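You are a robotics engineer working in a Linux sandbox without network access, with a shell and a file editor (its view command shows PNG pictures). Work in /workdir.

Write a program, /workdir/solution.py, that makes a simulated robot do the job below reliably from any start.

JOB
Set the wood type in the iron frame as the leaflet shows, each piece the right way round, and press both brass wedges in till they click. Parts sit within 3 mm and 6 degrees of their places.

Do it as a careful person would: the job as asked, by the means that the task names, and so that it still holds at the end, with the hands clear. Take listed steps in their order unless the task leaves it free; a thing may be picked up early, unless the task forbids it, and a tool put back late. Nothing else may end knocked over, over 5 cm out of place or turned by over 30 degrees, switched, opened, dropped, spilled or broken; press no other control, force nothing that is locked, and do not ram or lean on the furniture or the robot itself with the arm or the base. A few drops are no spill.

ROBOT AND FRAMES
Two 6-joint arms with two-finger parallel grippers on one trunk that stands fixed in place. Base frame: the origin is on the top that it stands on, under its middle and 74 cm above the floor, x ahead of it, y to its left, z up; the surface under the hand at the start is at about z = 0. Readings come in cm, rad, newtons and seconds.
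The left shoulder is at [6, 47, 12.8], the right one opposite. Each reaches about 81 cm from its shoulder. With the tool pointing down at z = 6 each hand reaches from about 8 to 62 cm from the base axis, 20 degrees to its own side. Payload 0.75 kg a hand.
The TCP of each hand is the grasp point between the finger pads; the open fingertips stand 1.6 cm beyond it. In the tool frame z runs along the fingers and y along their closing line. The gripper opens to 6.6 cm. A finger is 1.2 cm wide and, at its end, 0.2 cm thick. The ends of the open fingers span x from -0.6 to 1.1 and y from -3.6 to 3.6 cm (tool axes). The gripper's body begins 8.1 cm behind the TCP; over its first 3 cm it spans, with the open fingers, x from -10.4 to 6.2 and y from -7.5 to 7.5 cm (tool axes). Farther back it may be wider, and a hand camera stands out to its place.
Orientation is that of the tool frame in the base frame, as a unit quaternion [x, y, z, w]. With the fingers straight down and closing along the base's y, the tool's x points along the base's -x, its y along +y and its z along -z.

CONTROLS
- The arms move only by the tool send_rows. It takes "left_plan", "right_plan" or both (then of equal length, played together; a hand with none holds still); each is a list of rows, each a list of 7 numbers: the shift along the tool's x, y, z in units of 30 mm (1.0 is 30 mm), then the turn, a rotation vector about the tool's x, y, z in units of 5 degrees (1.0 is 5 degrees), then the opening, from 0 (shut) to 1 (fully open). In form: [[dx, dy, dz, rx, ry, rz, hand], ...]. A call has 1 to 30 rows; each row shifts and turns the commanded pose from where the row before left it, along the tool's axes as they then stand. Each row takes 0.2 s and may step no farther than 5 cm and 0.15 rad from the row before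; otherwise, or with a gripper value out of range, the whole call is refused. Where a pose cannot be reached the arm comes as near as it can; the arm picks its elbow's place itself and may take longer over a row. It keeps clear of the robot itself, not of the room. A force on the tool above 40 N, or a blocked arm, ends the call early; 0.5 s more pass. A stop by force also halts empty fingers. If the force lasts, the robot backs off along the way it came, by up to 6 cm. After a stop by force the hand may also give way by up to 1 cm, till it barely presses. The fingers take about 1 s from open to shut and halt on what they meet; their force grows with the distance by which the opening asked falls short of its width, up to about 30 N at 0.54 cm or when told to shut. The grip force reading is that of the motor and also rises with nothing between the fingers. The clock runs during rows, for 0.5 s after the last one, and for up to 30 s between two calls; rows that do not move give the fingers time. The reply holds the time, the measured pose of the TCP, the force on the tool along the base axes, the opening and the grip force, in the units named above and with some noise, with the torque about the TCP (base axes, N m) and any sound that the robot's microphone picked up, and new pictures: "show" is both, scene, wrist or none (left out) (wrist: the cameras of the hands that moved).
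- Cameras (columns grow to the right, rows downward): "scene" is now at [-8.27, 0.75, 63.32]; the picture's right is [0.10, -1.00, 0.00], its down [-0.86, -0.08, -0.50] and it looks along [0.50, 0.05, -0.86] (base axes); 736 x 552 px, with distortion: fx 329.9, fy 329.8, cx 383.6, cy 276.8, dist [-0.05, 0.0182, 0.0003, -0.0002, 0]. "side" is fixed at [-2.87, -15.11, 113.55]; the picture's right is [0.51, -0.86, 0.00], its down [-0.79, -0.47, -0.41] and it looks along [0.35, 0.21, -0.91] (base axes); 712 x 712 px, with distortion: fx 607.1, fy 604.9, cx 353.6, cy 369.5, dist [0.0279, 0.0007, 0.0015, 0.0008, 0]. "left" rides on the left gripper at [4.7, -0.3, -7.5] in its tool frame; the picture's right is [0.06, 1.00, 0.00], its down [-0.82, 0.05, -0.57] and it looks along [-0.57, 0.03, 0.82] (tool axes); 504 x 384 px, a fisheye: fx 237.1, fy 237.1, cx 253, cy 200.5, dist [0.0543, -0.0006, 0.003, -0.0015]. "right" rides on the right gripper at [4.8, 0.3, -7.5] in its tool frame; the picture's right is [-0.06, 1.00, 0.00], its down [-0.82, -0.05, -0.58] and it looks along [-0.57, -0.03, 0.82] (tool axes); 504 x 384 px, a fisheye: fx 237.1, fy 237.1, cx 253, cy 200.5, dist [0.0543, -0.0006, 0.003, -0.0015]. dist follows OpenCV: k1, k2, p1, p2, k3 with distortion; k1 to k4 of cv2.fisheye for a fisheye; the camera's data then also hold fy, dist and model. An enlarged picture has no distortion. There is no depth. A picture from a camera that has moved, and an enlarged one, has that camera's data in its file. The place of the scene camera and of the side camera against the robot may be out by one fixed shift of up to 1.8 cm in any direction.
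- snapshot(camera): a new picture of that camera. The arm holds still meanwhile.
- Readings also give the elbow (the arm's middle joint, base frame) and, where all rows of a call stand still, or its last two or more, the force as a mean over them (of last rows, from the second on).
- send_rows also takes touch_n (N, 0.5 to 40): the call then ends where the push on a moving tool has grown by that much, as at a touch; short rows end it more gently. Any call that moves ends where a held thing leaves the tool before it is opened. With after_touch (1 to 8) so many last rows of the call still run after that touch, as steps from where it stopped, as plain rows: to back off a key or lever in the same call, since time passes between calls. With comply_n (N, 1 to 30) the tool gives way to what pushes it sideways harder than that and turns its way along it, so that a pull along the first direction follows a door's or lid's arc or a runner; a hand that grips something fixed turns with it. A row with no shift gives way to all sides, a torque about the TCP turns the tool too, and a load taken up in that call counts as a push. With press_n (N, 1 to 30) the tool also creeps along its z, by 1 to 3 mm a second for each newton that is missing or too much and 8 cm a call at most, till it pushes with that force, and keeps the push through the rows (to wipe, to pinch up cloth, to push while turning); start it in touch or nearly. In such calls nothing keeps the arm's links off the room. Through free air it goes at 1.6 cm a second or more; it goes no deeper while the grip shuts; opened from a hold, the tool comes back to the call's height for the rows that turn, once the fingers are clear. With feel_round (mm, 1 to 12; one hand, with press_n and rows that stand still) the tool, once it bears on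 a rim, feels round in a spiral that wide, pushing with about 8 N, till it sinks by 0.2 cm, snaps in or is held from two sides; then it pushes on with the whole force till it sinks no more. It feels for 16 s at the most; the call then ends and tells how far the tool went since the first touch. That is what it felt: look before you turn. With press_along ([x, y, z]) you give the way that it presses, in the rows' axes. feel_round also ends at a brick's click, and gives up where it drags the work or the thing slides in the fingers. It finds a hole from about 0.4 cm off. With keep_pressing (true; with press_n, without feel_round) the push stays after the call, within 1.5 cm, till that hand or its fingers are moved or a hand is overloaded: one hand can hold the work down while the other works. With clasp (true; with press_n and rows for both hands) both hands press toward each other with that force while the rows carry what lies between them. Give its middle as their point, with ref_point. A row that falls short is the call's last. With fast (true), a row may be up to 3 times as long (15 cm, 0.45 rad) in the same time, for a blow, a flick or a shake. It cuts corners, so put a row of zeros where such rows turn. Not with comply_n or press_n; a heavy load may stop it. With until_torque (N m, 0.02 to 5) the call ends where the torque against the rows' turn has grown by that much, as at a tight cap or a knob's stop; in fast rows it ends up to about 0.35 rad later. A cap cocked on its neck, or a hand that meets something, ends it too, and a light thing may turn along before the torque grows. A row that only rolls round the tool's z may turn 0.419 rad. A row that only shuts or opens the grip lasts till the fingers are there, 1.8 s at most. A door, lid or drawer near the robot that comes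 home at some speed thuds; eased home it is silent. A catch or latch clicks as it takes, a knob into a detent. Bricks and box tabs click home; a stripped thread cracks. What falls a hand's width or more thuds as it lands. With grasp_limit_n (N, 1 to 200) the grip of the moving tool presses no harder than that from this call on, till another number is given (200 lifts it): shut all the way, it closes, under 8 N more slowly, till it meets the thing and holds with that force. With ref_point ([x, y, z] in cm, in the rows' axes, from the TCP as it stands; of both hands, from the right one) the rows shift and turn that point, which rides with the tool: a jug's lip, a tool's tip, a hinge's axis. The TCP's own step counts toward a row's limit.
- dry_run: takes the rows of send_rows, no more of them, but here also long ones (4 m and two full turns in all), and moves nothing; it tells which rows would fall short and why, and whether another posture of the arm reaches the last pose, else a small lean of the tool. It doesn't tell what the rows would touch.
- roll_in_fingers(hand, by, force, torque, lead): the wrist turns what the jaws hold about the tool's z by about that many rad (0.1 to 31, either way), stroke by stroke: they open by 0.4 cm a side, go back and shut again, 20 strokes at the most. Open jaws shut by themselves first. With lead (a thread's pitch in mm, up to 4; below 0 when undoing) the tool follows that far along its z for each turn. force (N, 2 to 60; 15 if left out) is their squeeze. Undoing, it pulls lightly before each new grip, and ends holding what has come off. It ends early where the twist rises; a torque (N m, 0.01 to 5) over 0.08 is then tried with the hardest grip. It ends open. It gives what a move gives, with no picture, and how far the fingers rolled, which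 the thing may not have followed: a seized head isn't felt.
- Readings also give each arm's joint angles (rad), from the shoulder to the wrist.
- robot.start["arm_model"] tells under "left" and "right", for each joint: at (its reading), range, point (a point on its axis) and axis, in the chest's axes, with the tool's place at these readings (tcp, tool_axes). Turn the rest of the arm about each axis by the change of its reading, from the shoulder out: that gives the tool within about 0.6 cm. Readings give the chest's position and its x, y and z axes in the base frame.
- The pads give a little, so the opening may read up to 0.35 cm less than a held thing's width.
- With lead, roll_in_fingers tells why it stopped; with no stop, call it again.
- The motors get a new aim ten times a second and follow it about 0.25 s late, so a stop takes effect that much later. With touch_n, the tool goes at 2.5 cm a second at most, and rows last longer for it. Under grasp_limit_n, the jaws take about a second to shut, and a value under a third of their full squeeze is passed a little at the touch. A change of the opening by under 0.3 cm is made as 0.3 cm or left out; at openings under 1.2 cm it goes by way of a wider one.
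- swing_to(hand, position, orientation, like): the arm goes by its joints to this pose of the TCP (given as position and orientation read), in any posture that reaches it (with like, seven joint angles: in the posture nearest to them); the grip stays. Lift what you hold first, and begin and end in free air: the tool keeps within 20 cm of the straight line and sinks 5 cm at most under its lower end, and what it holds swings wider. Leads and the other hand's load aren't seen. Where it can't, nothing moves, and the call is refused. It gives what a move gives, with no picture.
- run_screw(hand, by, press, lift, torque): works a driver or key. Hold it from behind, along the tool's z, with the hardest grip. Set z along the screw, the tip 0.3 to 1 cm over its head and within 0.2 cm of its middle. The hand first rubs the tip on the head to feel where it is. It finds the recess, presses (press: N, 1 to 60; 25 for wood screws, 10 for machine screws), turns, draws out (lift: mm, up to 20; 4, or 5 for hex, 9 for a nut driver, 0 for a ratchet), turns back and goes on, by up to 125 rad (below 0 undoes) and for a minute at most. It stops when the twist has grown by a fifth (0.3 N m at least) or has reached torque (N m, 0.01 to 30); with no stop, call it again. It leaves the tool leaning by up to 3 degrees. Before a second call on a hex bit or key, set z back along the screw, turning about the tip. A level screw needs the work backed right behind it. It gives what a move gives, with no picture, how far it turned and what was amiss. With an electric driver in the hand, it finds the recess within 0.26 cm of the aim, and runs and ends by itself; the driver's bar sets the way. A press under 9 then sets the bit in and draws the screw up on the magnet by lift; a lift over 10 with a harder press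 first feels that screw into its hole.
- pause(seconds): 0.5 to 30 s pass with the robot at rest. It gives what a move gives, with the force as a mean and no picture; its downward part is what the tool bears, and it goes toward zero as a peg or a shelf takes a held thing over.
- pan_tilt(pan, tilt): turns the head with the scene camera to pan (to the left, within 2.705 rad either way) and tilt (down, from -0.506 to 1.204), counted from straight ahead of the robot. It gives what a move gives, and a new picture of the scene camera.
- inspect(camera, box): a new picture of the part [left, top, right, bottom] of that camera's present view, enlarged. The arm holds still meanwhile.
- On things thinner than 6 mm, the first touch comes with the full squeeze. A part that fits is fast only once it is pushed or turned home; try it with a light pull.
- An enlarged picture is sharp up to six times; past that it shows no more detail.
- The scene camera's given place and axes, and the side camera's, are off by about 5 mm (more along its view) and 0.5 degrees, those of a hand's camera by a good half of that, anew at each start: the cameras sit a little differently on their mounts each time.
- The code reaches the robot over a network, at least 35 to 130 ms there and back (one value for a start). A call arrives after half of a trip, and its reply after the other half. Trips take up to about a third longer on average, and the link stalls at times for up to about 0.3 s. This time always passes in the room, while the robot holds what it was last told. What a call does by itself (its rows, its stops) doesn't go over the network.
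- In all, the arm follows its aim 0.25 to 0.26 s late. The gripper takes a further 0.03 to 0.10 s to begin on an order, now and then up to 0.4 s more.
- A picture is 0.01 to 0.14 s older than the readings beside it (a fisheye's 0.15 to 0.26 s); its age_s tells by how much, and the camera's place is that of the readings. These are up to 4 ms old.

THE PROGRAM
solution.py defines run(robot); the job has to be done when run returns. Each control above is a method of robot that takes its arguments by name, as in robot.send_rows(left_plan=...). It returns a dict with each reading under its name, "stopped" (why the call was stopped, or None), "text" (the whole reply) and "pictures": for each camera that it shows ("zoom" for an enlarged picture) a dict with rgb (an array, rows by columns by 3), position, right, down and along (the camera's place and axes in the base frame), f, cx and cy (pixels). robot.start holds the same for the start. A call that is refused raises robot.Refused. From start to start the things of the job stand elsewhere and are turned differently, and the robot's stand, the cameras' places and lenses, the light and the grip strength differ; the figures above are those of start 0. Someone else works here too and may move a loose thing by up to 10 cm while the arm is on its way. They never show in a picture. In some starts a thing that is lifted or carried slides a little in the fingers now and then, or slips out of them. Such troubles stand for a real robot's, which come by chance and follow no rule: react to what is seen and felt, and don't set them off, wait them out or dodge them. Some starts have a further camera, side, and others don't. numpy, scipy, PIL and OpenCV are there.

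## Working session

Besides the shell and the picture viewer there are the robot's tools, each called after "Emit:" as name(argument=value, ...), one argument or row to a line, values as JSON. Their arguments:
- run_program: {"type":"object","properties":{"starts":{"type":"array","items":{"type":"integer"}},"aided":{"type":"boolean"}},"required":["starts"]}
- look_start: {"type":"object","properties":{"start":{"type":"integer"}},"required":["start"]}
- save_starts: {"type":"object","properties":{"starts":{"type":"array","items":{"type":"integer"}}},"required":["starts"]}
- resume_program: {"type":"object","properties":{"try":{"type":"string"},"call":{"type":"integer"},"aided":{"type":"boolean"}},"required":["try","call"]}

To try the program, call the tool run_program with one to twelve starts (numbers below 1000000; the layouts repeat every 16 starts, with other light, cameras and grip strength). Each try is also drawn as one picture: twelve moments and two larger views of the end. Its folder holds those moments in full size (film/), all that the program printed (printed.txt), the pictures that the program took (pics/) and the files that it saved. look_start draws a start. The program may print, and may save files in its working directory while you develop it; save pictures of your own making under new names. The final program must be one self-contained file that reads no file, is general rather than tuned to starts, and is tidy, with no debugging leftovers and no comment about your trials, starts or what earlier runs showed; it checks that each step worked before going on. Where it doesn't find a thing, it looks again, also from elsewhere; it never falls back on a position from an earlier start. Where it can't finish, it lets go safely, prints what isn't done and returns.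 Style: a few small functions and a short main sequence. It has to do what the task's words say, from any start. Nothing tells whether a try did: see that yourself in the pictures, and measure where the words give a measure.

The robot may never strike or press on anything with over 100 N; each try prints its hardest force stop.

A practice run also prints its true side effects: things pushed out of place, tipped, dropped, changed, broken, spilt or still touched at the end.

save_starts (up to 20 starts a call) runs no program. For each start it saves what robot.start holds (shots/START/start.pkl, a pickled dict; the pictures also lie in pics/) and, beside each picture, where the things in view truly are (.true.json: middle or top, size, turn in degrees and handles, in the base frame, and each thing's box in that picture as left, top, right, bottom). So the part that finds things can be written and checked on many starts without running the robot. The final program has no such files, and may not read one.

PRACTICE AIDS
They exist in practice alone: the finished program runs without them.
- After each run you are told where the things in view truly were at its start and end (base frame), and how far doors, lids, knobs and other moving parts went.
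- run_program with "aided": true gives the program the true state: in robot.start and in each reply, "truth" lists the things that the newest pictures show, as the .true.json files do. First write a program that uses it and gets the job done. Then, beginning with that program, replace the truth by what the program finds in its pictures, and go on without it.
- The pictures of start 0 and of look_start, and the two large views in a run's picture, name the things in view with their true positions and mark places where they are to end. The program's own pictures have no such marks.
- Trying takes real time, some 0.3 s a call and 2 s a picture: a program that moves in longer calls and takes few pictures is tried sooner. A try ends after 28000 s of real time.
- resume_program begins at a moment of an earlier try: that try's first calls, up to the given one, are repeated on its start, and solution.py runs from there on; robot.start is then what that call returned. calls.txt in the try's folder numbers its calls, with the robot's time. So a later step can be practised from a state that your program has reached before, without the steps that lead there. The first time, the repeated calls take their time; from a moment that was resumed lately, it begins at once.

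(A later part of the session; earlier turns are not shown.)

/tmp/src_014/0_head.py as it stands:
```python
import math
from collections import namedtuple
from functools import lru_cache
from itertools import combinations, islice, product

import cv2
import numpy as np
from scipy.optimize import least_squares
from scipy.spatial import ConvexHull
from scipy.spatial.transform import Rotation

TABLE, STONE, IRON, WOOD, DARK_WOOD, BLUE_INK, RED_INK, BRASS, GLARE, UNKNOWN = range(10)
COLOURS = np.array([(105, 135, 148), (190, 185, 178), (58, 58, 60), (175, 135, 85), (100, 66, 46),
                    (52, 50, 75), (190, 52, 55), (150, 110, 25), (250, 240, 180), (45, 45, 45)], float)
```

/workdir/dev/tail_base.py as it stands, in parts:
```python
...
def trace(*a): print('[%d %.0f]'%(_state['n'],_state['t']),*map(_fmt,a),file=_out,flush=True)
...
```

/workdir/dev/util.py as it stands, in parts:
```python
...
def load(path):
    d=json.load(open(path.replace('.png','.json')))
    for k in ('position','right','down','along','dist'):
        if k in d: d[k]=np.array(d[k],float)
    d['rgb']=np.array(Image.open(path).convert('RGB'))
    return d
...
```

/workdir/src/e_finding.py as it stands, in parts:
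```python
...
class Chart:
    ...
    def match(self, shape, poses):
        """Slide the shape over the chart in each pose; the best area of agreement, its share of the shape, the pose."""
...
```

```bash
cd /workdir && cat src/0_head.py src/c_things.py; cat dev/build.py dev/tail_base.py dev/ex.sh dev/tr.sh
```

```text
"""Set the wood type in the iron frame as the leaflet shows, and press both brass wedges in till they click.

The head finds the frame and the pieces; each hand then learns its own errors from views of the frame. A piece is
looked at before it is taken, in the hand, and in its place. After any trouble the hands are emptied, everything is
looked for again, and the leaflet's steps are taken up where they stand. Lengths are in cm and angles in rad.
"""
import math
from collections import Counter, namedtuple
from functools import cached_property, lru_cache, partial
from itertools import combinations, islice, product

import cv2
import numpy as np
from scipy.linalg import block_diag
from scipy.optimize import least_squares
from scipy.spatial import ConvexHull
from scipy.spatial.transform import Rotation

TABLE, STONE, IRON, WOOD, DARK_WOOD, BLUE_INK, RED_INK, BRASS, GLARE, UNKNOWN = range(10)
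COLOURS = np.array([(105, 135, 148), (190, 185, 178), (58, 58, 60), (175, 135, 85), (100, 66, 46),
                    (52, 50, 75), (190, 52, 55), (150, 110, 25), (250, 240, 180), (45, 45, 45)], float)
# ---------------------------------------------------------------- the frame, the pieces and the hand

# Frame axes: x to the right, y away from the robot, z up from the stone; the origin is the opening's middle.
HALF_X, HALF_Y, WALL, STONE_TOP, NOTCH = 10.77, 5.265, 1.4, 2.0, 1.03
NEAR_NOTCH, RIGHT_NOTCH = (-2.58, 2.58), (-1.95, 1.56)
BODY, TYPE_HEIGHT = 2.04, 2.3


def frame_shape():
    left, right, near, far = -HALF_X - 1.56, HALF_X + 2.2, -HALF_Y - 2.2, HALF_Y + 1.58
    notched_x, notched_y = HALF_X + NOTCH, -HALF_Y - NOTCH
    iron = [(left, right, HALF_Y, far), (left, -HALF_X, notched_y, HALF_Y), (left, right, near, notched_y),
            (notched_x, right, notched_y, HALF_Y), (-HALF_X, NEAR_NOTCH[0], notched_y, -HALF_Y),
            (NEAR_NOTCH[1], HALF_X, notched_y, -HALF_Y), (HALF_X, notched_x, notched_y, RIGHT_NOTCH[0]),
            (HALF_X, notched_x, RIGHT_NOTCH[1], HALF_Y)]
    stone = box(left - 2.39, right + 1.72, near - 1.78, far + 1.78, -STONE_TOP, 0, STONE)
    return Shape([stone] + [box(*bar, 0, WALL, IRON) for bar in iron], 0.37)


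def glyph_outlines():
    """The faces of the type as convex outlines, seen from above with their heads towards +y."""
    def mirrored(outline, sx, sy):
        return [(sx * x, sy * y) for x, y in outline]

    def polar(radius, degrees):
        return radius * np.sin(np.radians(degrees)), radius * np.cos(np.radians(degrees))

    outer = [(-1, .73), (-.8, 1.42), (-.47, 1.73), (0, 1.85), (.47, 1.73), (.82, 1.4), (1, .8), (.82, .22),
             (.57, -.06), (.13, -.27)]
    inner = [(-.5, .57), (-.33, 1.07), (-.19, 1.2), (0, 1.25), (.2, 1.19), (.35, 1.02), (.41, .78), (.3, .5),
             (.17, .41), (-.13, .27)]
    bow = [outer[i:i + 2] + inner[i:i + 2] for i in range(9)]
    leg = [(-.33, 1.85), (.27, 1.85), (-.82, -1.85), (-1.35, -1.85), (-1.35, -1.55)]
    lobe = [(0, .4), (.1, .57), (.32, .7), (.6, .7), (.85, .55), (.95, .25), (.8, -.1), (0, -.93)]
    return {
        'star': [[(0, 0), polar(.53, a - 36), polar(1.16, a), polar(.53, a + 36)] for a in range(0, 360, 72)],
        'S': bow + [mirrored(part, -1, -1) for part in bow],
        'K': [oblong(.66, 1.25, -1.85, 1.85), [(-1.26, 1.85), (-.6, 1.85), (.66, .37), (.66, -.57), (-1.26, 1.75)],
              [(-.1, .33), (.32, -.19), (-.66, -1.85), (-1.26, -1.85), (-1.26, -1.72)]],
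        'N': [oblong(-1.2, -.6, -1.85, 1.85), oblong(.6, 1.2, -1.85, 1.85),
              [(.6, 1.67), (.6, .48), (-.6, -1.67), (-.6, -.48)]],
        'A': [leg, mirrored(leg, -1, 1), oblong(-.7, .7, -1.17, -.58)],
        'H': [oblong(-1.15, -.56, -1.85, 1.85), oblong(.56, 1.15, -1.85, 1.85), oblong(-.6, .6, -.3, .3)],
        'T': [oblong(-1.05, 1.05, 1.26, 1.85), oblong(-.3, .3, -1.85, 1.3)],
        'heart': [lobe, mirrored(lobe, -1, 1)],
        'diamonds': [[(x - .76, 0), (x, .5), (x + .76, 0), (x, -.5)] for x in np.arange(-6, 7) * 1.605]}


class Piece:
    """A loose part, with axes that start at its middle.

    `goal` is its place in the frame, `seat` where the hand lets go of it there, and `pose` where it now is.
    It is `suspect` once something has gone wrong with it."""

    def __init__(self, name, kind, solids, x, y, yaw=0.0, symmetric=True, short_by=(0, 0, 0)):
        self.name, self.kind, self.symmetric = name, kind, symmetric
        corners = np.vstack([solid.corners for solid in solids])
        self.size = np.ptp(corners, axis=0)
        self.shape = Shape([Solid(s.corners - (0, 0, self.size[2] / 2), s.material) for s in solids], 0.131)
        self.in_hand = self.shape
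        if kind == 'wedge':  # its sides mirror what is round them, and only its top can be trusted
            x1, y1, z1 = self.size / 2
            self.in_hand = Shape([box(-x1, x1, -y1, y1, z1 - 0.01, z1, BRASS)], 0.131)
        self.long = self.size[0] > 10
        self.cover = Shape([Solid(list(product(*zip(-self.size / 2 - 0.1, self.size / 2 + 0.1))), UNKNOWN)], 1)
        self.hull = np.array(list(product(*(np.linspace(-a / 2, a / 2, 2 + int(a / 1.5)) for a in self.size))))
        self.goal = flat(x, y, self.size[2] / 2, yaw)
        self.seat = pose(short_by) @ self.goal
        self.pose, self.moves, self.failed, self.suspect = None, 0, [], False

    def shows_in(self, fit, needed):
        """Whether a fit is good enough; less will do for shiny brass, and once the piece had to be found again."""
        return fit.share > needed * 0.85 ** min(3, len(self.failed) + (self.kind == 'wedge'))


def type_solids(width, length, outlines, ink):
    body = box(-width / 2, width / 2, -length / 2, length / 2, 0, BODY, WOOD)
    return [body] + [prism(outline, BODY, TYPE_HEIGHT, ink) for outline in outlines]


def wedge_solids(length):
    section = [(side * y, z) for side in (-1, 1) for y, z in ((0.4, 0), (0.9, 0.92), (0.9, 2.2))]
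    return [Solid([(x, y, z) for x in (-length / 2, length / 2) for y, z in section], BRASS)]


def leaflet_pieces():
    """All pieces, in the order and at the places that the leaflet gives."""
    glyphs, stick = glyph_outlines(), [box(-10.7, 10.7, -1.05, 1.05, 0, 1.4, DARK_WOOD)]
    pieces = [Piece('diamond strip', 'strip', type_solids(21.4, 1.25, glyphs['diamonds'], RED_INK), 0, 4.62),
              Piece('far stick', 'stick', stick, 0, 2.95, short_by=(0, -1.7, 0)),
              Piece('near stick', 'stick', stick, 0, -3.35, short_by=(0, -0.85, 0))]
    x = 0.02 - HALF_X
    for name, width in dict(star=2.5, S=2.3, K=2.8, N=2.72, A=3.02, H=2.62, T=2.4, heart=2.22).items():
        solids = type_solids(width, 4.2, glyphs[name], BLUE_INK if len(name) == 1 else RED_INK)
        pieces.append(Piece(name + ' block', 'block', solids, x + width / 2, -0.2,
                            symmetric=name in ('S', 'N', 'H'), short_by=(0, -0.42, 0.25)))
        x += width
    return pieces + [Piece('long wedge', 'wedge', wedge_solids(5.0), 0, -5.35, short_by=(0, 0, 0.6)),
                     Piece('short wedge', 'wedge', wedge_solids(3.4), 10.87, -0.2, np.pi / 2, short_by=(0, 0, 0.6))]


# The hand's axes are the tool's, moved to the middle between the fingertips.
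TIP = pose((0.5, 0, 1.6))
FULL_WIDTH = 6.6
FINGERTIP = [(-0.5, 0.5, 0, 0.16, 0), (-1.625, 1.07, 0.3, 1.52, -3)]
FINGER_COVER = [[(-0.62, 0.62, -0.1, 0.3, 0.05), (-3.6, 2.1, 0.65, 4.0, -8)],
                [(-1, 2.2, 0.85, 4.4, -5), (-3.6, 2.6, 0.65, 9, -8.5)]]
HAND_BOXES = [(-4.3, 3.3, -7.5, 7.5, -14.6, -9.7), (-11.2, -4.3, -3, 3, -16.5, -9.7),
              (3.3, 5.8, -1.4, 1.4, -11, -8.3), (-4, 3, -3.5, 3.5, -24.5, -14.6)]


def finger_pair(sections, width, material):
    """Two solids through sections (x from, x to, out from, out to, z), where `out` counts from the pad."""
    return [Solid([(x, side * (width / 2 + y), z) for x0, x1, y0, y1, z in sections for x, y in oblong(x0, x1, y0, y1)],
                  material) for side in (-1, 1)]


def fingertips(width):
    shape = Shape(finger_pair(FINGERTIP, width, IRON), 0.073)
    shown = shape.points[:, 2] > -2.7
    shape.points, shape.tangents = shape.points[shown], shape.tangents[shown]
    return shape


@lru_cache(maxsize=None)
def finger_cover(width):
    """All that the fingers may hide from the hand's camera."""
    return Shape([solid for sections in FINGER_COVER for solid in finger_pair(sections, width, UNKNOWN)], 5)


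@lru_cache(maxsize=None)
def hand_points(width):
    """Points on the fingers and, second, on the rest of the hand, for checking clearances."""
    low, high = np.array(FINGERTIP)
    sections = [low + (high - low) * t for t in (0, 0.15, 0.3, 0.5, 0.75, 1, 1.5, 2, 2.6)]
    fingers = [(x, side * (width / 2 + y), z) for x0, x1, y0, y1, z in sections
               for x in np.linspace(x0, x1, 3) for y in (y0, y1) for side in (-1, 1)]
    body = [point for x0, x1, y0, y1, z0, z1 in HAND_BOXES
            for point in product(*(np.linspace(a, b, 2 + int((b - a) / 4)) for a, b in ((x0, x1), (y0, y1), (z0, z1))))]
    return np.array(fingers), np.array(body)


FRAME = frame_shape()
import sys,glob,re
tail=sys.argv[1] if len(sys.argv)>1 else 'dev'
parts=[open(f).read().rstrip()+'\n' for f in sorted(glob.glob('/workdir/src/*.py'))]
s='\n\n'.join(parts)
if tail=='final':
    s=''.join(l for l in s.splitlines(True) if not l.rstrip().endswith('#D'))
else:
    s+='\n\n'+open('/workdir/dev/tail_base.py').read()
    if tail!='dev': s+='\n\n'+open(f'/workdir/dev/tail_{tail}.py').read()
open('/workdir/solution.py','w').write(s)
compile(s,'solution.py','exec'); print('built',len(s.splitlines()),'lines')
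import os
if os.path.exists('/workdir/dev/resume.txt'): os.remove('/workdir/dev/resume.txt')
if len(sys.argv)>3:
    open('/workdir/dev/resume.txt','w').write(f'/workdir/runs/{sys.argv[2]}/states.pkl'); open('/workdir/dev/resume_call.txt','w').write(sys.argv[3])
import pickle, traceback, time
_state={'t':0,'n':0,'truth':None}
def _fmt(a):
    if isinstance(a,np.ndarray): return np.array2string(a,precision=2,suppress_small=True,max_line_width=200,separator=' ').replace('\n','')
    if isinstance(a,(float,np.floating)): return '%.2f'%a
    return str(a)
_out=open('trace.txt','w')
def trace(*a): print('[%d %.0f]'%(_state['n'],_state['t']),*map(_fmt,a),file=_out,flush=True)
class Log:
    def __init__(s,robot):
        s.r=robot; s.log=[]; s.start=robot.start; s.Refused=robot.Refused; s.add('start',{},robot.start)
    def add(s,name,kw,r):
        d={k:v for k,v in r.items() if k!='pictures'}
        d['pictures']={c:{k:v for k,v in p.items() if k!='rgb'} for c,p in r.get('pictures',{}).items()}
        s.log.append((name,kw,d)); _state['t']=r.get('t',_state['t']); _state['n']=len(s.log)-1
        if r.get('truth'): _state['truth']=r['truth']
        for k in r:
            if 'sound' in k and r[k]: trace('SOUND',r[k])
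    def __getattr__(s,name):
        def f(**kw):
            r=getattr(s.r,name)(**kw); s.add(name,kw,r); return r
        return f
def truth(bench,arm,piece):
    if 'truth' not in arm.robot.start: return
    r={'truth':_state['truth']}; key=piece.name.replace(' block',' type').replace('far ','').replace('near ','').replace('diamond ','').replace(' wedge',' brass').lower()
    at=(arm.pose@arm.hold if arm.held is piece else piece.pose)[:3,3]
    ts=sorted((t for t in r['truth'] if (' '+key) in ' '+t['name']),key=lambda t:np.linalg.norm(t['centre']-at))
    if ts: trace('   TRUE',ts[0]['name'],ts[0]['centre'],ts[0]['yaw'],'tilt',ts[0]['tilt'],'true-believed',bench.frame[:3,:3].T@(ts[0]['centre']-at))
import os
RESUME='/workdir/dev/resume.txt'
_resume=pickle.load(open(open(RESUME).read().strip(),'rb')) if os.path.exists(RESUME) else None
_saved={}
def save_state(bench):
    names=[p.name for p in bench.pieces]
    st=dict(bench={k:v for k,v in vars(bench).items() if k not in('robot','pieces','arms')},
        pieces=[{k:v for k,v in vars(p).items() if k not in('shape','cover','in_hand','failed')} for p in bench.pieces],
        arms=[{k:(v.name if k=='held' and v else v) for k,v in vars(a).items() if k!='robot'} for a in bench.arms],
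        start={k:v for k,v in bench.robot.start.items() if k!='truth'})
    st['start']['pictures']={c:dict(p,rgb=np.zeros_like(p['rgb'][:,:,:3]) if 0 else p['rgb']) for c,p in st['start']['pictures'].items() if c in('left','right')}
    _saved[_state['n']+_offset]=pickle.dumps({k:v for k,v in st.items() if k!='start'}); _saved['start']=st['start']
_offset=0
if _resume:
    _n=int(open('/workdir/dev/resume_call.txt').read()); _offset=_n
    _st=pickle.loads(_resume[_n]); _init=Bench.__init__; _ready=get_ready
    def _restore(s,robot):
        now=robot.start; robot.start=_resume['start']; _init(s,robot); vars(s).update(_st['bench'])
        for p,d in zip(s.pieces,_st['pieces']): vars(p).update({k:v for k,v in d.items() if k not in('goal','seat','hull','size')})
        for a,d in zip(s.arms,_st['arms']):
            vars(a).update(d); a.held=next((p for p in s.pieces if p.name==d['held']),None)
        if 'truth' in now: robot.start=dict(robot.start,truth=now['truth'])
    Bench.__init__=_restore
    def get_ready(bench):
        global get_ready
        get_ready=_ready
_main=globals().get('run')
_keep={}
def keep(name,*a): _keep.setdefault(name,[]).append((_state['n'],)+a)
def run(robot):
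    L=Log(robot); t0=time.process_time()
    try: _main(L)
    except Exception: traceback.print_exc(file=__import__('sys').stdout)
    finally:
        pickle.dump(_saved,open('states.pkl','wb')); pickle.dump(L.log,open('log.pkl','wb')); pickle.dump(_keep,open("keep.pkl","wb")); trace('cpu',time.process_time()-t0)
#!/bin/bash
# usage: ex.sh RUN [FROM TO]: moves, examinations, troubles
grep -e examined -e TROUBLE -e DROP -e "TRUE" -e MOVE /workdir/runs/$1/trace.txt | awk -v a=${2:-0} -v b=${3:-9999} '{n=substr($1,2)+0; if(n>=a&&n<=b)print}' | awk '/examined|DROP/{p=1} /TRUE/{if(!p)next; p=0} {print}' | sed -e 's/true-believed/d/' -e 's/ \+/ /g' -e 's/-0\. /0 /g' -e 's/0\. /0 /g' -e 's/diamond //' -e 's/border //' -e 's/; the commanded.*//'| cut -c1-135
#!/bin/bash
# usage: tr.sh RUN FROM TO
grep -v -e match -e route -e settle -e "  check " -e merits /workdir/runs/$1/trace.txt | awk -v a=$2 -v b=$3 '{n=substr($1,2)+0; if(n>=a&&n<=b)print}' | cut -c1-${4:-190}
```

```bash
cd /workdir && ls runs | tail -30; cat dev/lib.py | head -30; cat dev/judge.py; grep -n settle runs/035*204*/trace.txt | head -5
```

```text
031_start151
032_start1
032_start10
032_start5
033_start0
033_start2
033_start3
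033_start4
033_start6
033_start7
034_start0
034_start10
034_start12
034_start13
034_start3
034_start4
034_start6
034_start9
035_start200
035_start201
035_start202
035_start203
035_start204
035_start205
035_start206
035_start207
035_start208
035_start209
035_start210
035_start211
import glob,os
for _f in sorted(glob.glob('/workdir/src/*.py')): exec(compile(open(_f).read(),_f,'exec'))
from util import *
np.set_printoptions(linewidth=200,suppress=True,precision=2)
def trace(*a): print(*a)
def keep(*a): pass
def draw(view,edges,img=None,found=None,scale=1):
    img=cv2.resize(view.rgb,None,fx=scale,fy=scale,interpolation=cv2.INTER_CUBIC) if img is None else img
    for i,p in enumerate(edges.pixels):
        c=(255,0,255) if edges.creases[i] else (0,255,0)
        q=((p+.5)*scale-.5)
        cv2.circle(img,tuple((q*16).astype(int)),12,c,-1,cv2.LINE_AA,4)
    return img
def truth(*a): pass
def save_state(*a): pass
"""Summarise runs: troubles and what was printed."""
import sys,glob,re
for run in sorted(sum((glob.glob('/workdir/runs/'+a+'*') for a in sys.argv[1:]),[])):
    print(run.split('/')[-1],'|',' | '.join(l.strip().replace('Looking again, because ','') for l in open(run+'/printed.txt') if l.strip())[:400])
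115:[75 206] settle right [ 0.19  0.02 -0.02] [-0.75  3.18 -3.09 -2.19 -4.28 -4.54]
116:[76 207] settle right [-0.04 -0.01 -0.13] [ 0.    0.    0.   -2.77 -2.26  4.96]
118:[78 209] settle right [0.05 0.1  0.06] [  0.     1.12  -4.08   0.     3.35 -14.74]
119:[79 210] settle right [-0.16 -0.05 -0.11] [ 0.    0.    0.   -1.    0.39 -4.52]
120:[80 211] settle right [ 0.08  0.02 -0.16] [ 0.    0.    0.    0.   -8.2  -6.06]
```

```bash
cd /workdir/dev && export OMP_NUM_THREADS=1 && cat > t_elbow.py <<'E'
import pickle,glob,re,numpy as np
rows=[]
for run in sorted(glob.glob('/workdir/runs/035*')+glob.glob('/workdir/runs/031*')+glob.glob('/workdir/runs/024*')):
    log=pickle.load(open(run+'/log.pkl','rb'))
    for l in open(run+'/trace.txt'):
        m=re.match(r'\[(\d+) \d+\] settle (\w+) \[(.*?)\] \[(.*?)\]',l)
        if m:
            n=int(m[1]); d=log[n][2]
            k=m[2]+'_joint angles'
            while k not in d: n-=1; d=log[n][2]
            q=d[k]; miss=np.array(m[3].split(),float); mi=np.array(m[4].split(),float)
            rows.append((q,miss,mi,run))
Q=np.array([r[0] for r in rows]); M=np.array([r[1] for r in rows]); J=np.array([r[2] for r in rows])
print(Q.shape)
e=Q[:,3]
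for a in np.arange(0.4,3.0,0.15):
    s=(e>=a)&(e<a+0.15)
    if s.any(): print('%.2f'%a,s.sum(),'miss xy %.2f z %.2f'%(np.hypot(*M[s,:2].T).mean(),np.abs(M[s,2]).mean()),'jmiss',np.abs(J[s]).mean(0).round(1),'>12:',(np.abs(J[s]).max(1)>12).mean().round(2), len({r[3] for r,x in zip(rows,s) if x}))
w=Q[:,5]
print('wrist')
for a in np.arange(0.2,2.2,0.15):
    s=(w>=a)&(w<a+0.15)
    if s.any(): print('%.2f'%a,s.sum(),'miss xy %.2f z %.2f'%(np.hypot(*M[s,:2].T).mean(),np.abs(M[s,2]).mean()),'jmiss',np.abs(J[s]).mean(0).round(1),'>12:',(np.abs(J[s]).max(1)>12).mean().round(2), len({r[3] for r,x in zip(rows,s) if x}))
E
python t_elbow.py
```

```text
(5908, 7)
0.55 48 miss xy 0.16 z 0.29 jmiss [ 0.1  4.8 11.4  2.5  6.7  2.7] >12: 0.4 7
0.70 62 miss xy 0.17 z 0.29 jmiss [0.1 4.2 8.7 1.5 4.8 2.2] >12: 0.4 10
0.85 359 miss xy 0.12 z 0.19 jmiss [0.1 2.8 5.4 1.3 4.9 1.3] >12: 0.14 33
1.00 834 miss xy 0.12 z 0.18 jmiss [0.2 2.3 3.9 1.6 3.9 1.5] >12: 0.1 35
1.15 810 miss xy 0.12 z 0.15 jmiss [0.1 1.9 3.2 1.7 3.6 1.4] >12: 0.06 35
1.30 728 miss xy 0.12 z 0.13 jmiss [0.2 1.6 2.7 1.8 3.1 1.5] >12: 0.06 35
1.45 415 miss xy 0.11 z 0.11 jmiss [0.2 1.7 2.2 1.5 2.9 1.4] >12: 0.02 35
1.60 551 miss xy 0.11 z 0.13 jmiss [0.2 1.6 2.1 2.2 3.  2. ] >12: 0.05 36
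1.75 386 miss xy 0.12 z 0.11 jmiss [0.3 1.5 1.9 2.7 3.1 2.5] >12: 0.05 33
1.90 316 miss xy 0.11 z 0.11 jmiss [0.3 1.5 1.9 2.6 3.1 2.5] >12: 0.05 31
2.05 432 miss xy 0.13 z 0.11 jmiss [0.4 1.5 1.8 3.4 3.1 3.3] >12: 0.08 32
2.20 341 miss xy 0.13 z 0.10 jmiss [0.5 1.7 1.8 2.7 3.1 3.3] >12: 0.03 32
2.35 355 miss xy 0.13 z 0.08 jmiss [1.  1.8 1.6 2.6 3.6 3.7] >12: 0.08 30
2.50 192 miss xy 0.11 z 0.08 jmiss [0.8 2.3 1.4 2.7 3.7 4.1] >12: 0.09 31
2.65 43 miss xy 0.15 z 0.12 jmiss [3.4 3.  2.8 3.4 7.  9.4] >12: 0.3 11
2.80 20 miss xy 0.26 z 0.14 jmiss [11.2 10.4  2.6 10.5 16.1 28.7] >12: 0.75 4
wrist
0.20 6 miss xy 0.17 z 0.04 jmiss [ 0.7  1.   2.1 14.2  6.6 11.6] >12: 0.5 3
0.35 80 miss xy 0.14 z 0.09 jmiss [0.4 1.4 1.7 6.6 4.1 7.8] >12: 0.32 14
0.50 86 miss xy 0.17 z 0.14 jmiss [ 4.2  4.1  2.4  7.8  6.8 12.7] >12: 0.35 13
0.65 312 miss xy 0.12 z 0.11 jmiss [0.4 1.7 1.8 3.1 3.5 4. ] >12: 0.09 33
0.80 1171 miss xy 0.12 z 0.12 jmiss [0.6 2.  2.1 2.5 3.4 3.2] >12: 0.06 35
0.95 1028 miss xy 0.12 z 0.14 jmiss [0.3 1.7 2.6 2.5 3.4 2.3] >12: 0.08 35
1.10 1248 miss xy 0.11 z 0.13 jmiss [0.2 1.7 2.5 1.5 3.2 1.3] >12: 0.03 35
1.25 1351 miss xy 0.12 z 0.15 jmiss [0.1 2.  3.3 1.4 3.5 1.2] >12: 0.07 36
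1.40 459 miss xy 0.13 z 0.16 jmiss [0.2 2.5 4.7 1.3 4.2 1.4] >12: 0.13 35
1.55 58 miss xy 0.14 z 0.16 jmiss [0.1 1.6 3.3 3.  3.4 1.3] >12: 0.12 12
1.70 53 miss xy 0.13 z 0.10 jmiss [0.4 1.6 2.1 1.8 3.9 2.1] >12: 0.02 9
1.85 20 miss xy 0.12 z 0.15 jmiss [0.1 2.  4.7 2.9 4.2 2.2] >12: 0.05 6
2.00 36 miss xy 0.15 z 0.31 jmiss [ 0.1  3.9 12.1  2.5  7.1  2.6] >12: 0.42 4
```

```bash
cd /workdir/dev && export OMP_NUM_THREADS=1 && cat >> t_elbow.py <<'E'
print()
for q,miss,mi,run in rows:
    if q[3]>2.68: print(run[-12:],np.round(q,2),miss,mi)
E
python t_elbow.py | sed -n '34,200p' | cut -c1-170
```

```text
/024_start44 [ 0.51 -0.59  0.    2.79 -0.23  0.58  0.48] [0.37 0.32 0.45] [ 30.2   -3.17 -18.77 -19.86  23.82  48.42]
/024_start44 [ 0.51 -0.58  0.    2.8  -0.24  0.57  0.48] [0.25 0.42 0.1 ] [ 34.86   1.07  -6.42 -20.42   5.53  62.99]
/024_start44 [ 0.52 -0.58  0.    2.8  -0.24  0.57  0.48] [0.14 0.38 0.04] [ 30.44   0.    -5.74 -21.22   8.4   59.16]
/024_start44 [ 0.51 -0.58  0.    2.8  -0.22  0.56  0.45] [0.06 0.32 0.  ] [ 32.01  -0.45  -2.66 -30.67   4.43  75.72]
/024_start44 [ 0.52 -0.54  0.    2.83 -0.26  0.5   0.5 ] [-0.05  0.38  0.21] [ 25.97 -13.22  -5.94 -26.68  25.93  61.74]
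/024_start44 [ 0.52 -0.54  0.    2.83 -0.26  0.5   0.5 ] [-0.06  0.38  0.2 ] [ 22.03 -13.21  -5.5  -26.2   25.58  60.89]
/024_start44 [ 0.52 -0.54  0.    2.83 -0.26  0.5   0.5 ] [-0.07  0.39  0.19] [ 22.33 -13.46  -4.92 -26.24  25.2   61.16]
/024_start44 [ 0.52 -0.54  0.    2.83 -0.26  0.5   0.5 ] [-0.08  0.39  0.17] [ 21.93 -13.02  -4.28 -25.46  24.24  59.96]
/024_start44 [ 0.13 -0.36  0.    2.68  0.03  0.74 -1.44] [ 0.23  0.08 -0.07] [ 0.    7.65 -2.77 -1.23 -9.74  0.19]
/024_start44 [ 0.14 -0.36  0.    2.68  0.02  0.74 -1.44] [ 0.03 -0.09 -0.15] [ 0.    0.    0.   -3.41 -6.21  0.  ]
/024_start45 [ 1.19 -0.44  0.    2.69 -0.04  0.96 -0.  ] [-0.1  -0.21 -0.03] [ 0.   -5.19  4.9  -1.58  4.21  5.45]
/024_start45 [ 1.19 -0.43  0.    2.69 -0.04  0.95 -0.02] [-0.08 -0.14 -0.11] [ 0.    0.    0.    0.    6.41 -7.92]
/024_start45 [ 1.19 -0.43  0.    2.69 -0.04  0.95 -0.02] [-0.08 -0.15 -0.14] [  0.     0.     0.     0.     6.19 -10.25]
/024_start45 [ 1.19 -0.43  0.    2.69 -0.04  0.94 -0.01] [-0.02  0.01 -0.15] [0.   0.   0.   0.   0.03 2.  ]
/024_start45 [ 1.19 -0.38  0.    2.71 -0.04  0.88 -0.  ] [-0.   -0.01  0.  ] [ 0.    1.01 -0.81  0.    1.38  0.  ]
/024_start46 [ 0.84 -0.5   0.    2.7   0.04  0.95  0.14] [-0.06 -0.12  0.32] [ -7.57 -10.15  -7.13   0.    15.52  -8.63]
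/024_start46 [ 0.84 -0.5   0.    2.7   0.04  0.95  0.13] [-0.04 -0.04  0.23] [-5.54 -6.28 -5.42  0.   12.76 -5.08]
/024_start46 [ 0.83 -0.5   0.    2.7   0.04  0.94  0.12] [-0.02  0.13  0.1 ] [ 2.73 -2.7  -2.23  0.   10.73  3.41]
/024_start46 [ 0.83 -0.49  0.    2.71  0.04  0.95  0.12] [-0.17  0.27  0.04] [ 0.    0.    0.   -0.56  9.88  0.  ]
/024_start46 [ 0.83 -0.46  0.    2.74  0.04  0.87  0.12] [-0.13  0.22  0.12] [  3.52 -13.2    3.52   1.94  11.98   0.38]
/024_start46 [ 0.84 -0.45  0.    2.74  0.04  0.87  0.13] [-0.24  0.21  0.03] [ 0.    0.    0.    1.6  11.38  0.  ]
/024_start46 [ 0.83 -0.45  0.    2.72  0.04  0.87  0.12] [ 0.06 -0.24  0.28] [  0.    -2.52 -10.9    0.    11.95   0.  ]
/024_start46 [ 0.83 -0.45  0.    2.73  0.04  0.87  0.12] [-0.03  0.05  0.12] [ 3.71 -2.14 -3.63  0.   10.8   0.  ]
031_start113 [-1.23 -0.14  0.    2.84  1.67  0.78 -2.5 ] [-0.17  0.03 -0.02] [  0.    -8.76   5.52   0.02 -10.54   7.45]
031_start113 [-1.23 -0.14  0.    2.84  1.69  0.79 -2.52] [-0.07 -0.04  0.07] [ 0.    0.    0.    5.67 -2.92 -2.42]
031_start113 [-1.22 -0.05  0.    2.84  1.77  0.8  -2.64] [-0.04  0.12  0.02] [ 0.   -5.07  4.64  4.91 -6.22  4.84]
031_start113 [-1.23 -0.04  0.    2.84  1.78  0.8  -2.65] [-0.03  0.17 -0.15] [ 0.    0.    0.    0.05  0.   -8.5 ]
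031_start113 [-1.23 -0.04  0.    2.84  1.8   0.8  -2.64] [ 0.05 -0.08  0.02] [ 0.    0.    0.    5.71  0.   -0.8 ]
031_start122 [ 1.18 -0.41  0.    2.7   0.04  0.84 -0.38] [-0.04 -0.04 -0.01] [ 0.   -4.3   3.29 -2.62 -4.93  0.  ]
035_start202 [ 1.18 -0.41  0.    2.7   0.04  0.84 -0.39] [ 0.07  0.01 -0.02] [ 0.    2.56 -1.   -4.68 -0.45 15.46]
035_start204 [ 0.58 -0.62  0.    2.81 -0.28  0.6   0.6 ] [-0.35  0.07  0.16] [-21.34 -23.28   5.62  11.69  21.25 -38.34]
035_start204 [ 0.58 -0.6   0.    2.8  -0.28  0.6   0.59] [-0.26  0.01 -0.02] [-17.07  -4.06   1.26  11.59  14.58 -32.7 ]
035_start204 [ 0.58 -0.6   0.    2.8  -0.3   0.6   0.58] [-0.02  0.24  0.09] [  0.     0.     0.     4.3   10.69 -14.54]
035_start204 [ 0.58 -0.6   0.    2.8  -0.3   0.6   0.6 ] [-0.06  0.19  0.07] [  0.     0.     0.     9.52   6.81 -26.28]
035_start204 [ 0.57 -0.56  0.    2.83 -0.31  0.53  0.63] [-0.34  0.09  0.31] [-14.26 -27.39  -0.18  -1.33  34.55 -20.42]
035_start204 [ 0.57 -0.56  0.    2.83 -0.31  0.53  0.63] [-0.36  0.1   0.29] [-15.5  -25.36   0.     0.    36.18 -22.83]
035_start204 [ 0.57 -0.56  0.    2.83 -0.31  0.53  0.63] [-0.37  0.11  0.28] [-15.26 -25.64   0.     0.    34.17 -22.66]
035_start204 [ 0.57 -0.56  0.    2.83 -0.31  0.53  0.63] [-0.38  0.11  0.27] [-15.71 -25.63   0.     0.    34.95 -23.58]
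035_start204 [ 0.1  -0.35  0.    2.69  0.04  0.73  1.67] [ 0.13  0.19 -0.02] [ 4.06  4.09 -2.24  6.35 -4.76  8.82]
035_start204 [ 0.1  -0.35  0.    2.69  0.02  0.74  1.66] [-0.13  0.05 -0.12] [ 0.    0.    0.   -4.04 -1.8   7.01]
035_start204 [ 0.1  -0.34  0.    2.69  0.02  0.73  1.66] [ 0.04 -0.01 -0.16] [ 0.    0.    0.    3.62 -2.23 -4.83]
035_start205 [ 1.2  -0.43  0.    2.69 -0.04  0.94 -0.01] [0.05 0.11 0.11] [ 0.   -3.38 -2.24 -2.78  0.26 -1.05]
035_start205 [ 1.2  -0.43  0.    2.69 -0.05  0.95 -0.01] [-0.04 -0.08  0.13] [0.   0.   0.   0.   5.49 0.  ]
035_start205 [ 1.19 -0.38  0.    2.71 -0.04  0.87 -0.02] [0.02 0.08 0.12] [-3.82 -3.24 -3.14  3.82  4.07 -7.37]
035_start206 [ 0.83 -0.49  0.    2.71  0.03  0.93  0.11] [0.23 0.04 0.2 ] [ 0.   -3.43 -6.07  2.46  7.11 18.58]
035_start206 [ 0.83 -0.49  0.    2.71  0.04  0.94  0.12] [-0.16  0.17  0.17] [0.   0.   0.   3.9  7.91 6.84]
035_start206 [ 0.83 -0.49  0.    2.71  0.04  0.93  0.12] [-0.09 -0.    0.1 ] [0.   0.   0.   0.   0.16 2.93]
035_start206 [ 0.83 -0.44  0.    2.74  0.03  0.85  0.12] [0.11 0.03 0.08] [ 0.   -1.52 -2.47  3.38  3.16  9.86]
035_start206 [ 0.83 -0.44  0.    2.74  0.04  0.84  0.12] [ 0.02 -0.02  0.01] [ 0.    0.    0.   -2.19  0.   13.22]
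035_start209 [-1.23 -0.17  0.    2.85  1.69  0.78 -2.53] [-0.11  0.16 -0.16] [  0.     0.27   9.24  13.42  -1.29 -17.92]
035_start209 [-1.23 -0.16  0.    2.85  1.71  0.78 -2.52] [-0.02 -0.03 -0.06] [  0.     0.     0.     5.55   4.68 -16.99]
035_start209 [-1.25 -0.08  0.    2.88  1.81  0.79 -2.69] [ 0.02  0.04 -0.12] [  0.61   9.46   1.36  11.41   3.65 -21.54]
```

```bash
cd /workdir && grep -n -e "MOVE heart" -e TROUBLE -e pushed runs/035_start204/trace.txt | cut -c1-200; awk '/MOVE heart/{p=1} p&&/settle left|MOVE|pushed|gripped|in frame/{print; n++} n>60{exit}' runs/035_start204/trace.txt | cut -c1-150
```

```text
183:[134 312] pushed [-0.2   1.62  0.67] [0.  1.9 0.7] [ -6.5 -10.3  -0.1] 0.28
435:[380 778] MOVE heart block left final 1.18 5.80 22.00 22.00
493:[442 872] pushed [ 0.21 -4.17  1.41] [ 0.  -4.4  0.8] [-3.8  9.1  0.6] -0.23
508:[452 901] pushed [10.18 -0.31  1.22] [10.  -0.2  1.2] [-4.5 -7.7  1.4] 0.18
566:[490 1010] TROUBLE the left arm was stopped: out of reach
691:[570 1215] TROUBLE the long wedge does not go into the frame
827:[669 1468] TROUBLE the long wedge does not go into the frame
953:[757 1710] TROUBLE the long wedge does not go into the frame
[380 778] MOVE heart block left final 1.18 5.80 22.00 22.00
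[386 800] settle left [-0.35  0.07  0.16] [-21.34 -23.28   5.62  11.69  21.25 -38.34]
[387 801] settle left [-0.26  0.01 -0.02] [-17.07  -4.06   1.26  11.59  14.58 -32.7 ]
[388 802] settle left [-0.02  0.24  0.09] [  0.     0.     0.     4.3   10.69 -14.54]
[389 803] settle left [-0.06  0.19  0.07] [  0.     0.     0.     9.52   6.81 -26.28]
[392 806] settle left [-0.34  0.09  0.31] [-14.26 -27.39  -0.18  -1.33  34.55 -20.42]
[393 807] settle left [-0.36  0.1   0.29] [-15.5  -25.36   0.     0.    36.18 -22.83]
[394 808] settle left [-0.37  0.11  0.28] [-15.26 -25.64   0.     0.    34.17 -22.66]
[395 809] settle left [-0.38  0.11  0.27] [-15.71 -25.63   0.     0.    34.95 -23.58]
[397 812] gripped heart block 4.08 4.20 [-0.27 -0.06  0.39  0.37 -0.29  0.68]
[402 826] settle left [ 0.02 -0.14  0.69] [  0.    -0.66 -22.68   2.15  21.69  -9.  ]
[403 827] settle left [ 0.   -0.1   0.52] [  0.     0.   -15.75   0.    15.45  -7.77]
[404 828] settle left [-0.01 -0.1   0.55] [  0.     0.   -16.04   0.    15.92  -8.1 ]
[405 829] settle left [-0.02 -0.11 -0.53] [  0.    15.46 -13.15   0.     7.19  -9.6 ]
[408 831] settle left [0.66 0.16 0.62] [ 10.24  -3.78 -13.32   4.16  11.77  -6.17]
[409 832] settle left [-0.01  0.13  0.1 ] [ 0.22 -4.21  3.41  2.14  2.67 -3.1 ]
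[410 833] settle left [-0.01  0.15  0.01] [0.   0.   0.   2.78 6.25 0.  ]
[411 834] settle left [-0.01  0.15 -0.01] [ 0.    0.    0.    3.69  6.09 -3.92]
[413 836] settle left [ 0.03  0.05 -0.02] [  0.     0.08  -0.21   4.58   1.23 -10.19]
[419 844] settle left [-0.02 -0.06  0.02] [ 0.    3.7  -6.93  0.23  5.27 -3.94]
[421 845] settle left [0.03 0.01 0.41] [ 0.   -5.56 -2.88  0.    4.97 -9.17]
[422 846] settle left [-0.12  0.12 -0.26] [ 0.    4.86 -2.42  1.06  9.36 -3.21]
[423 847] settle left [-0.08  0.06  0.09] [0.   1.08 0.   0.   9.14 0.  ]
[424 848] settle left [-0.1   0.05  0.19] [0.   0.   0.   0.   3.95 0.  ]
[426 850] settle left [ 0.03 -0.03  0.26] [  0.     2.13 -13.66   3.21  15.22  -8.57]
[427 851] settle left [-0.01  0.07  0.1 ] [ 0.    1.33 -7.21  1.08 12.11 -5.13]
[432 857] in frame heart block [ 0.15 -0.33  0.13  0.    0.    2.38]
[435 864] settle left [-0.23 -0.18  0.32] [  0.     1.44 -13.47  -4.61  13.99   0.  ]
[436 864] settle left [-0.02 -0.06  0.2 ] [ 0.    0.   -7.39 -1.08  8.3   0.  ]
[437 866] settle left [ 0.03 -0.17  0.43] [  0.     0.49 -15.95   0.    14.22   0.  ]
[438 867] settle left [-0.02 -0.08  0.27] [ 0.    0.   -9.03  0.    9.93  0.  ]
[439 868] settle left [ 0.03 -0.05  0.26] [  0.     0.   -10.84   0.    11.9   -2.67]
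[440 869] settle left [ 0.02 -0.05  0.24] [  0.     0.   -10.29   0.    11.77   0.  ]
[442 872] pushed [ 0.21 -4.17  1.41] [ 0.  -4.4  0.8] [-3.8  9.1  0.6] -0.23
[452 901] pushed [10.18 -0.31  1.22] [10.  -0.2  1.2] [-4.5 -7.7  1.4] 0.18
[458 915] MOVE long wedge right [14.   4.   0.9] 1.30 3.80 0.00 0.00
[468 943] gripped long wedge 2.15 2.20 [ 0.01 -0.03 -0.16 -0.04  0.33  0.98]
[479 969] MOVE long wedge left final 2.10 6.60 50.00 40.00
[488 1009] settle left [0.  0.1 0.2] [  0.    -5.84  -7.88 -37.94   7.41  42.21]
[514 1084] MOVE long wedge left final 2.70 6.60 45.00 45.00
[522 1120] settle left [-0.08  0.22 -0.22] [-0.34 -1.07  7.8  -0.62 -6.19 -5.8 ]
[523 1121] settle left [ 0.06  0.17 -0.16] [ 0.    0.    6.76  0.   -3.28  6.94]
[524 1122] settle left [ 0.02 -0.04 -0.06] [ 0.    0.    0.   -3.74  4.52 -0.86]
[526 1124] settle left [-0.03  0.01  0.08] [ 0.   -2.24  4.74  9.82 -6.94 -7.04]
[527 1126] gripped long wedge 4.94 5.00 [ 0.04  0.02  0.08 -0.18  0.37 -0.44]
[534 1157] settle left [-0.14  0.18 -0.26] [ 0.    0.37 13.28 -3.71 -8.98 -6.77]
[535 1158] settle left [-0.28 -0.01 -0.37] [ -0.42   0.    -1.49 -17.64   0.     0.22]
[536 1159] settle left [-0.08 -0.02  0.06] [ 0.    1.4   0.   -7.09  3.86  0.  ]
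[538 1160] settle left [ 0.02 -0.05 -0.1 ] [ 0.    3.83  0.    2.2   0.   -7.34]
[539 1161] settle left [-0.03  0.07 -0.12] [ 0.    2.87  0.17  0.    1.3  -4.81]
[548 1179] settle left [-0.    0.1   0.09] [ 0.   -3.35  1.7  -4.07  1.61  8.41]
[549 1180] settle left [ 0.05  0.1  -0.05] [ 0.    0.    0.   -1.18  3.5   1.66]
[550 1181] settle left [ 0.05  0.04 -0.09] [ 0.    0.    0.    0.   -0.36  0.  ]
[552 1182] settle left [-0.08 -0.   -0.18] [ 0.    0.37  0.   -6.22  0.    4.51]
[553 1183] settle left [-0.03 -0.07 -0.09] [ 0.    1.35  0.47  1.99 -4.   -3.54]
[562 1201] settle left [-0.05 -0.07 -0.19] [ 0.    2.4  -1.17 -1.75 -2.51  2.89]
[564 1202] settle left [-0.   -0.08 -0.04] [ 0.    0.    0.   -1.53 -1.38  2.97]
[565 1203] settle left [-0.03 -0.01  0.05] [ 0.   -1.13 -0.74 -1.37  0.89 -2.8 ]
[578 1249] settle left [-0.32 -0.08 -0.  ] [-6.98  0.49 -2.16 -6.24  0.28  8.63]
[579 1250] settle left [-0.07 -0.1  -0.  ] [-0.01  0.    0.    0.    0.   -2.45]
[580 1250] settle left [-0.03 -0.04 -0.07] [ 0.    0.    0.   10.67 -3.12  0.  ]
```

```bash
cd /workdir && awk '/MOVE heart/{p=1} p&&/settle left|MOVE|pushed|gripped|in frame/{print; n++} n>45{exit}' runs/024_start44/trace.txt | cut -c1-150; grep -h pushed runs/035*/trace.txt | awk '{print}' | sed -e 's/ \+/ /g' | cut -c1-110 | sort -k6 | head -50
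```

```text
[510 991] MOVE heart block left final 1.19 5.80 22.00 22.00
[516 1013] settle left [0.37 0.32 0.45] [ 30.2   -3.17 -18.77 -19.86  23.82  48.42]
[517 1014] settle left [0.25 0.42 0.1 ] [ 34.86   1.07  -6.42 -20.42   5.53  62.99]
[518 1015] settle left [0.14 0.38 0.04] [ 30.44   0.    -5.74 -21.22   8.4   59.16]
[519 1016] settle left [0.06 0.32 0.  ] [ 32.01  -0.45  -2.66 -30.67   4.43  75.72]
[522 1020] settle left [-0.05  0.38  0.21] [ 25.97 -13.22  -5.94 -26.68  25.93  61.74]
[523 1021] settle left [-0.06  0.38  0.2 ] [ 22.03 -13.21  -5.5  -26.2   25.58  60.89]
[524 1022] settle left [-0.07  0.39  0.19] [ 22.33 -13.46  -4.92 -26.24  25.2   61.16]
[525 1022] settle left [-0.08  0.39  0.17] [ 21.93 -13.02  -4.28 -25.46  24.24  59.96]
[527 1025] gripped heart block 4.08 4.20 [-0.1  -0.38  0.21  0.27 -0.6  -0.86]
[532 1039] settle left [-0.6   0.21 -0.35] [-6.63  1.03  5.35 -0.93 13.94  3.55]
[533 1040] settle left [-0.25 -0.2   0.3 ] [-4.65  0.   -0.08  0.   -2.58  0.  ]
[534 1041] settle left [-0.25  0.07  0.19] [-0.32 -1.34  0.    0.   15.54  0.  ]
[535 1042] settle left [0.11 0.16 0.14] [ 0.    0.    0.   10.61  5.58  0.76]
[538 1044] settle left [-0.26  0.43 -0.85] [ 0.    0.   16.03 -2.04  3.02 -4.41]
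[539 1045] settle left [ 0.06 -0.35  0.49] [  0.     3.57 -20.49   0.     8.07   5.2 ]
[540 1046] settle left [-0.03  0.09  0.1 ] [ 0.   -1.3  -2.56  1.09  8.61 -1.38]
[541 1048] settle left [-0.15  0.26 -0.31] [ 0.   -1.28 10.1  -0.61  1.78 -0.61]
[542 1048] settle left [-0.08  0.07 -0.26] [0.   0.   1.58 0.   0.   0.  ]
[543 1049] settle left [-0.02 -0.04  0.06] [0.   0.25 0.   0.   4.   0.  ]
[548 1055] in frame heart block [ 0.09 -0.68  0.15  0.   -0.   -0.21]
[551 1062] settle left [-0.1   0.09  0.09] [-1.39 -2.6   1.66  0.24  4.34  0.  ]
[552 1063] settle left [-0.03  0.15 -0.05] [0.   0.   0.   0.93 3.7  0.  ]
[553 1064] settle left [-0.01  0.16 -0.13] [0.   0.   0.   0.   4.49 0.  ]
[554 1065] settle left [ 0.03  0.16 -0.2 ] [0.   0.   0.   0.   5.31 0.  ]
[556 1067] settle left [-0.05  0.16  0.01] [ 0.   -5.61  9.74  1.31 -3.39  0.  ]
[557 1068] settle left [-0.02  0.09 -0.08] [0.   0.   0.   0.   3.58 0.  ]
[558 1071] pushed [-0.18 -4.92  0.96] [ 0.  -4.4  0.8] [-5.4 10.9  3.2] 0.52
[568 1099] pushed [10.04 -0.19  1.24] [10.  -0.2  1.2] [-4.9 -8.3  1.4] 0.04
[574 1113] MOVE long wedge right [14.  -4.   0.9] 1.30 3.80 0.00 0.00
[582 1139] gripped long wedge 2.14 2.20 [-0.09  0.03 -0.15  0.22 -0.34  0.74]
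[595 1173] MOVE long wedge right final 2.10 6.60 50.00 40.00
[611 1211] gripped long wedge 4.96 5.00 [-0.33  0.09 -0.14 -0.39 -1.13 -1.1 ]
[637 1269] in frame long wedge [ -0.02   0.06   0.     0.     0.   178.83]
[651 1296] MOVE short wedge right [14.  -8.   0.9] 1.17 5.00 0.00 0.00
[663 1326] gripped short wedge 3.33 3.40 [-0.08  0.04 -0.07 -0.01 -0.69 -0.42]
[678 1368] MOVE short wedge right final 1.97 5.00 50.00 40.00
[693 1406] gripped short wedge 3.33 3.40 [ 0.05  0.02  0.05 -0.05  0.61  0.91]
[714 1451] in frame short wedge [ -0.03   0.13   0.     0.    -0.   178.01]
[442 872] pushed [ 0.21 -4.17 1.41] [ 0. -4.4 0.8] [-3.8 9.1 0.6] -0.23
[379 743] pushed [ 0.06 -4.78 0.83] [ 0. -4.4 0.8] [-5.7 11.2 0.2] 0.38
[371 774] pushed [ 0.07 -4.87 0.9 ] [ 0. -4.4 0.8] [-8.7 10.7 4.3] 0.47
[136 322] pushed [-0.08 1.41 0.53] [0. 1.9 0.7] [ -8.5 -12.5 0.9] 0.49
[127 288] pushed [0.06 1.48 0.62] [0. 1.9 0.7] [-7.3 -8.3 2. ] 0.42
[138 322] pushed [0.16 1.61 0.62] [0. 1.9 0.7] [-8.9 9.4 1.1] 0.29
[134 312] pushed [-0.2 1.62 0.67] [0. 1.9 0.7] [ -6.5 -10.3 -0.1] 0.28
[137 296] pushed [-0.28 1.62 0.74] [0. 1.9 0.7] [ -6.5 -10.7 -0.4] 0.28
[124 275] pushed [-0.23 1.68 0.74] [0. 1.9 0.7] [-7. -9.3 -0.1] 0.22
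[408 862] pushed [-0.05 -4.75 0.75] [ 0. -4.4 0.8] [-5.2 -7.5 1.7] 0.35
[144 339] pushed [0.14 1.66 0.75] [0. 1.9 0.7] [-6.8 7.6 0.5] 0.24
[422 932] pushed [-0.06 -4.78 0.76] [ 0. -4.4 0.8] [-4.9 -8.2 0.3] 0.38
[131 293] pushed [-0.18 1.73 0.81] [0. 1.9 0.7] [-10.9 -8.9 1.4] 0.17
[409 819] pushed [-0.01 -4.67 0.83] [ 0. -4.4 0.8] [-4.7 12. 2.3] 0.27
[134 299] pushed [-0.34 1.73 0.9 ] [0. 1.9 0.7] [-8.3 -9.3 3.5] 0.17
[127 298] pushed [-0.12 1.69 0.91] [0. 1.9 0.7] [ -9.9 -10.4 1.7] 0.21
[411 828] pushed [-0.03 -4.85 0.92] [ 0. -4.4 0.8] [-9.1 12.1 3.8] 0.45
[459 939] pushed [-0.21 -4.62 0.95] [ 0. -4.4 0.8] [-4. -4.5 1.8] 0.22
[152 345] pushed [-0.24 1.63 0.96] [0. 1.9 0.7] [-3.9 -6. 1.5] 0.27
[479 1009] pushed [-0.36 -4.63 1.01] [ 0. -4.4 0.8] [-7.8 -8.2 4.5] 0.23
[455 952] pushed [-0.25 -4.66 1.03] [ 0. -4.4 0.8] [-5.9 -5.9 1.8] 0.26
[128 295] pushed [-0.4 1.77 1.03] [0. 1.9 0.7] [ -8.2 -10. -0.1] 0.13
[422 850] pushed [10.15 -0.36 1.03] [10. -0.2 1.2] [-4.5 -8.8 2.3] 0.15
[416 879] pushed [10.17 -0.48 1.04] [10. -0.2 1.2] [-7.5 -9.2 2.1] 0.17
[416 945] pushed [-0.06 -4.69 1.05] [ 0. -4.4 0.8] [ -9.1 -11.5 4. ] 0.29
[462 968] pushed [10.12 -0.13 1.09] [10. -0.2 1.2] [-5.2 -5.7 0.1] 0.12
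[382 808] pushed [10.14 -0.07 1.15] [10. -0.2 1.2] [ -7.4 -11.1 0.2] 0.14
[394 782] pushed [10.2 -0.2 1.16] [10. -0.2 1.2] [-5.1 -9.2 0.4] 0.20
[432 903] pushed [-0.51 -4.47 1.2 ] [ 0. -4.4 0.8] [-5.5 -8.7 -0.5] 0.07
[486 1024] pushed [10.08 -0.29 1.2 ] [10. -0.2 1.2] [-6.8 -7.1 3.2] 0.08
[452 901] pushed [10.18 -0.31 1.22] [10. -0.2 1.2] [-4.5 -7.7 1.4] 0.18
[424 962] pushed [10.09 0.01 1.29] [10. -0.2 1.2] [-5.4 -6.1 0.2] 0.09
[434 954] pushed [10.07 -0.25 1.29] [10. -0.2 1.2] [-5.6 -9.2 2. ] 0.07
[466 955] pushed [10.12 -0.24 1.3 ] [10. -0.2 1.2] [-5.5 -6. 3. ] 0.12
[424 859] pushed [9.98 0.05 1.49] [10. -0.2 1.2] [-6.3 -9. -0.6] -0.02
[444 924] pushed [9.95 0.12 1.52] [10. -0.2 1.2] [-6.2 -8.5 1.1] -0.05
```

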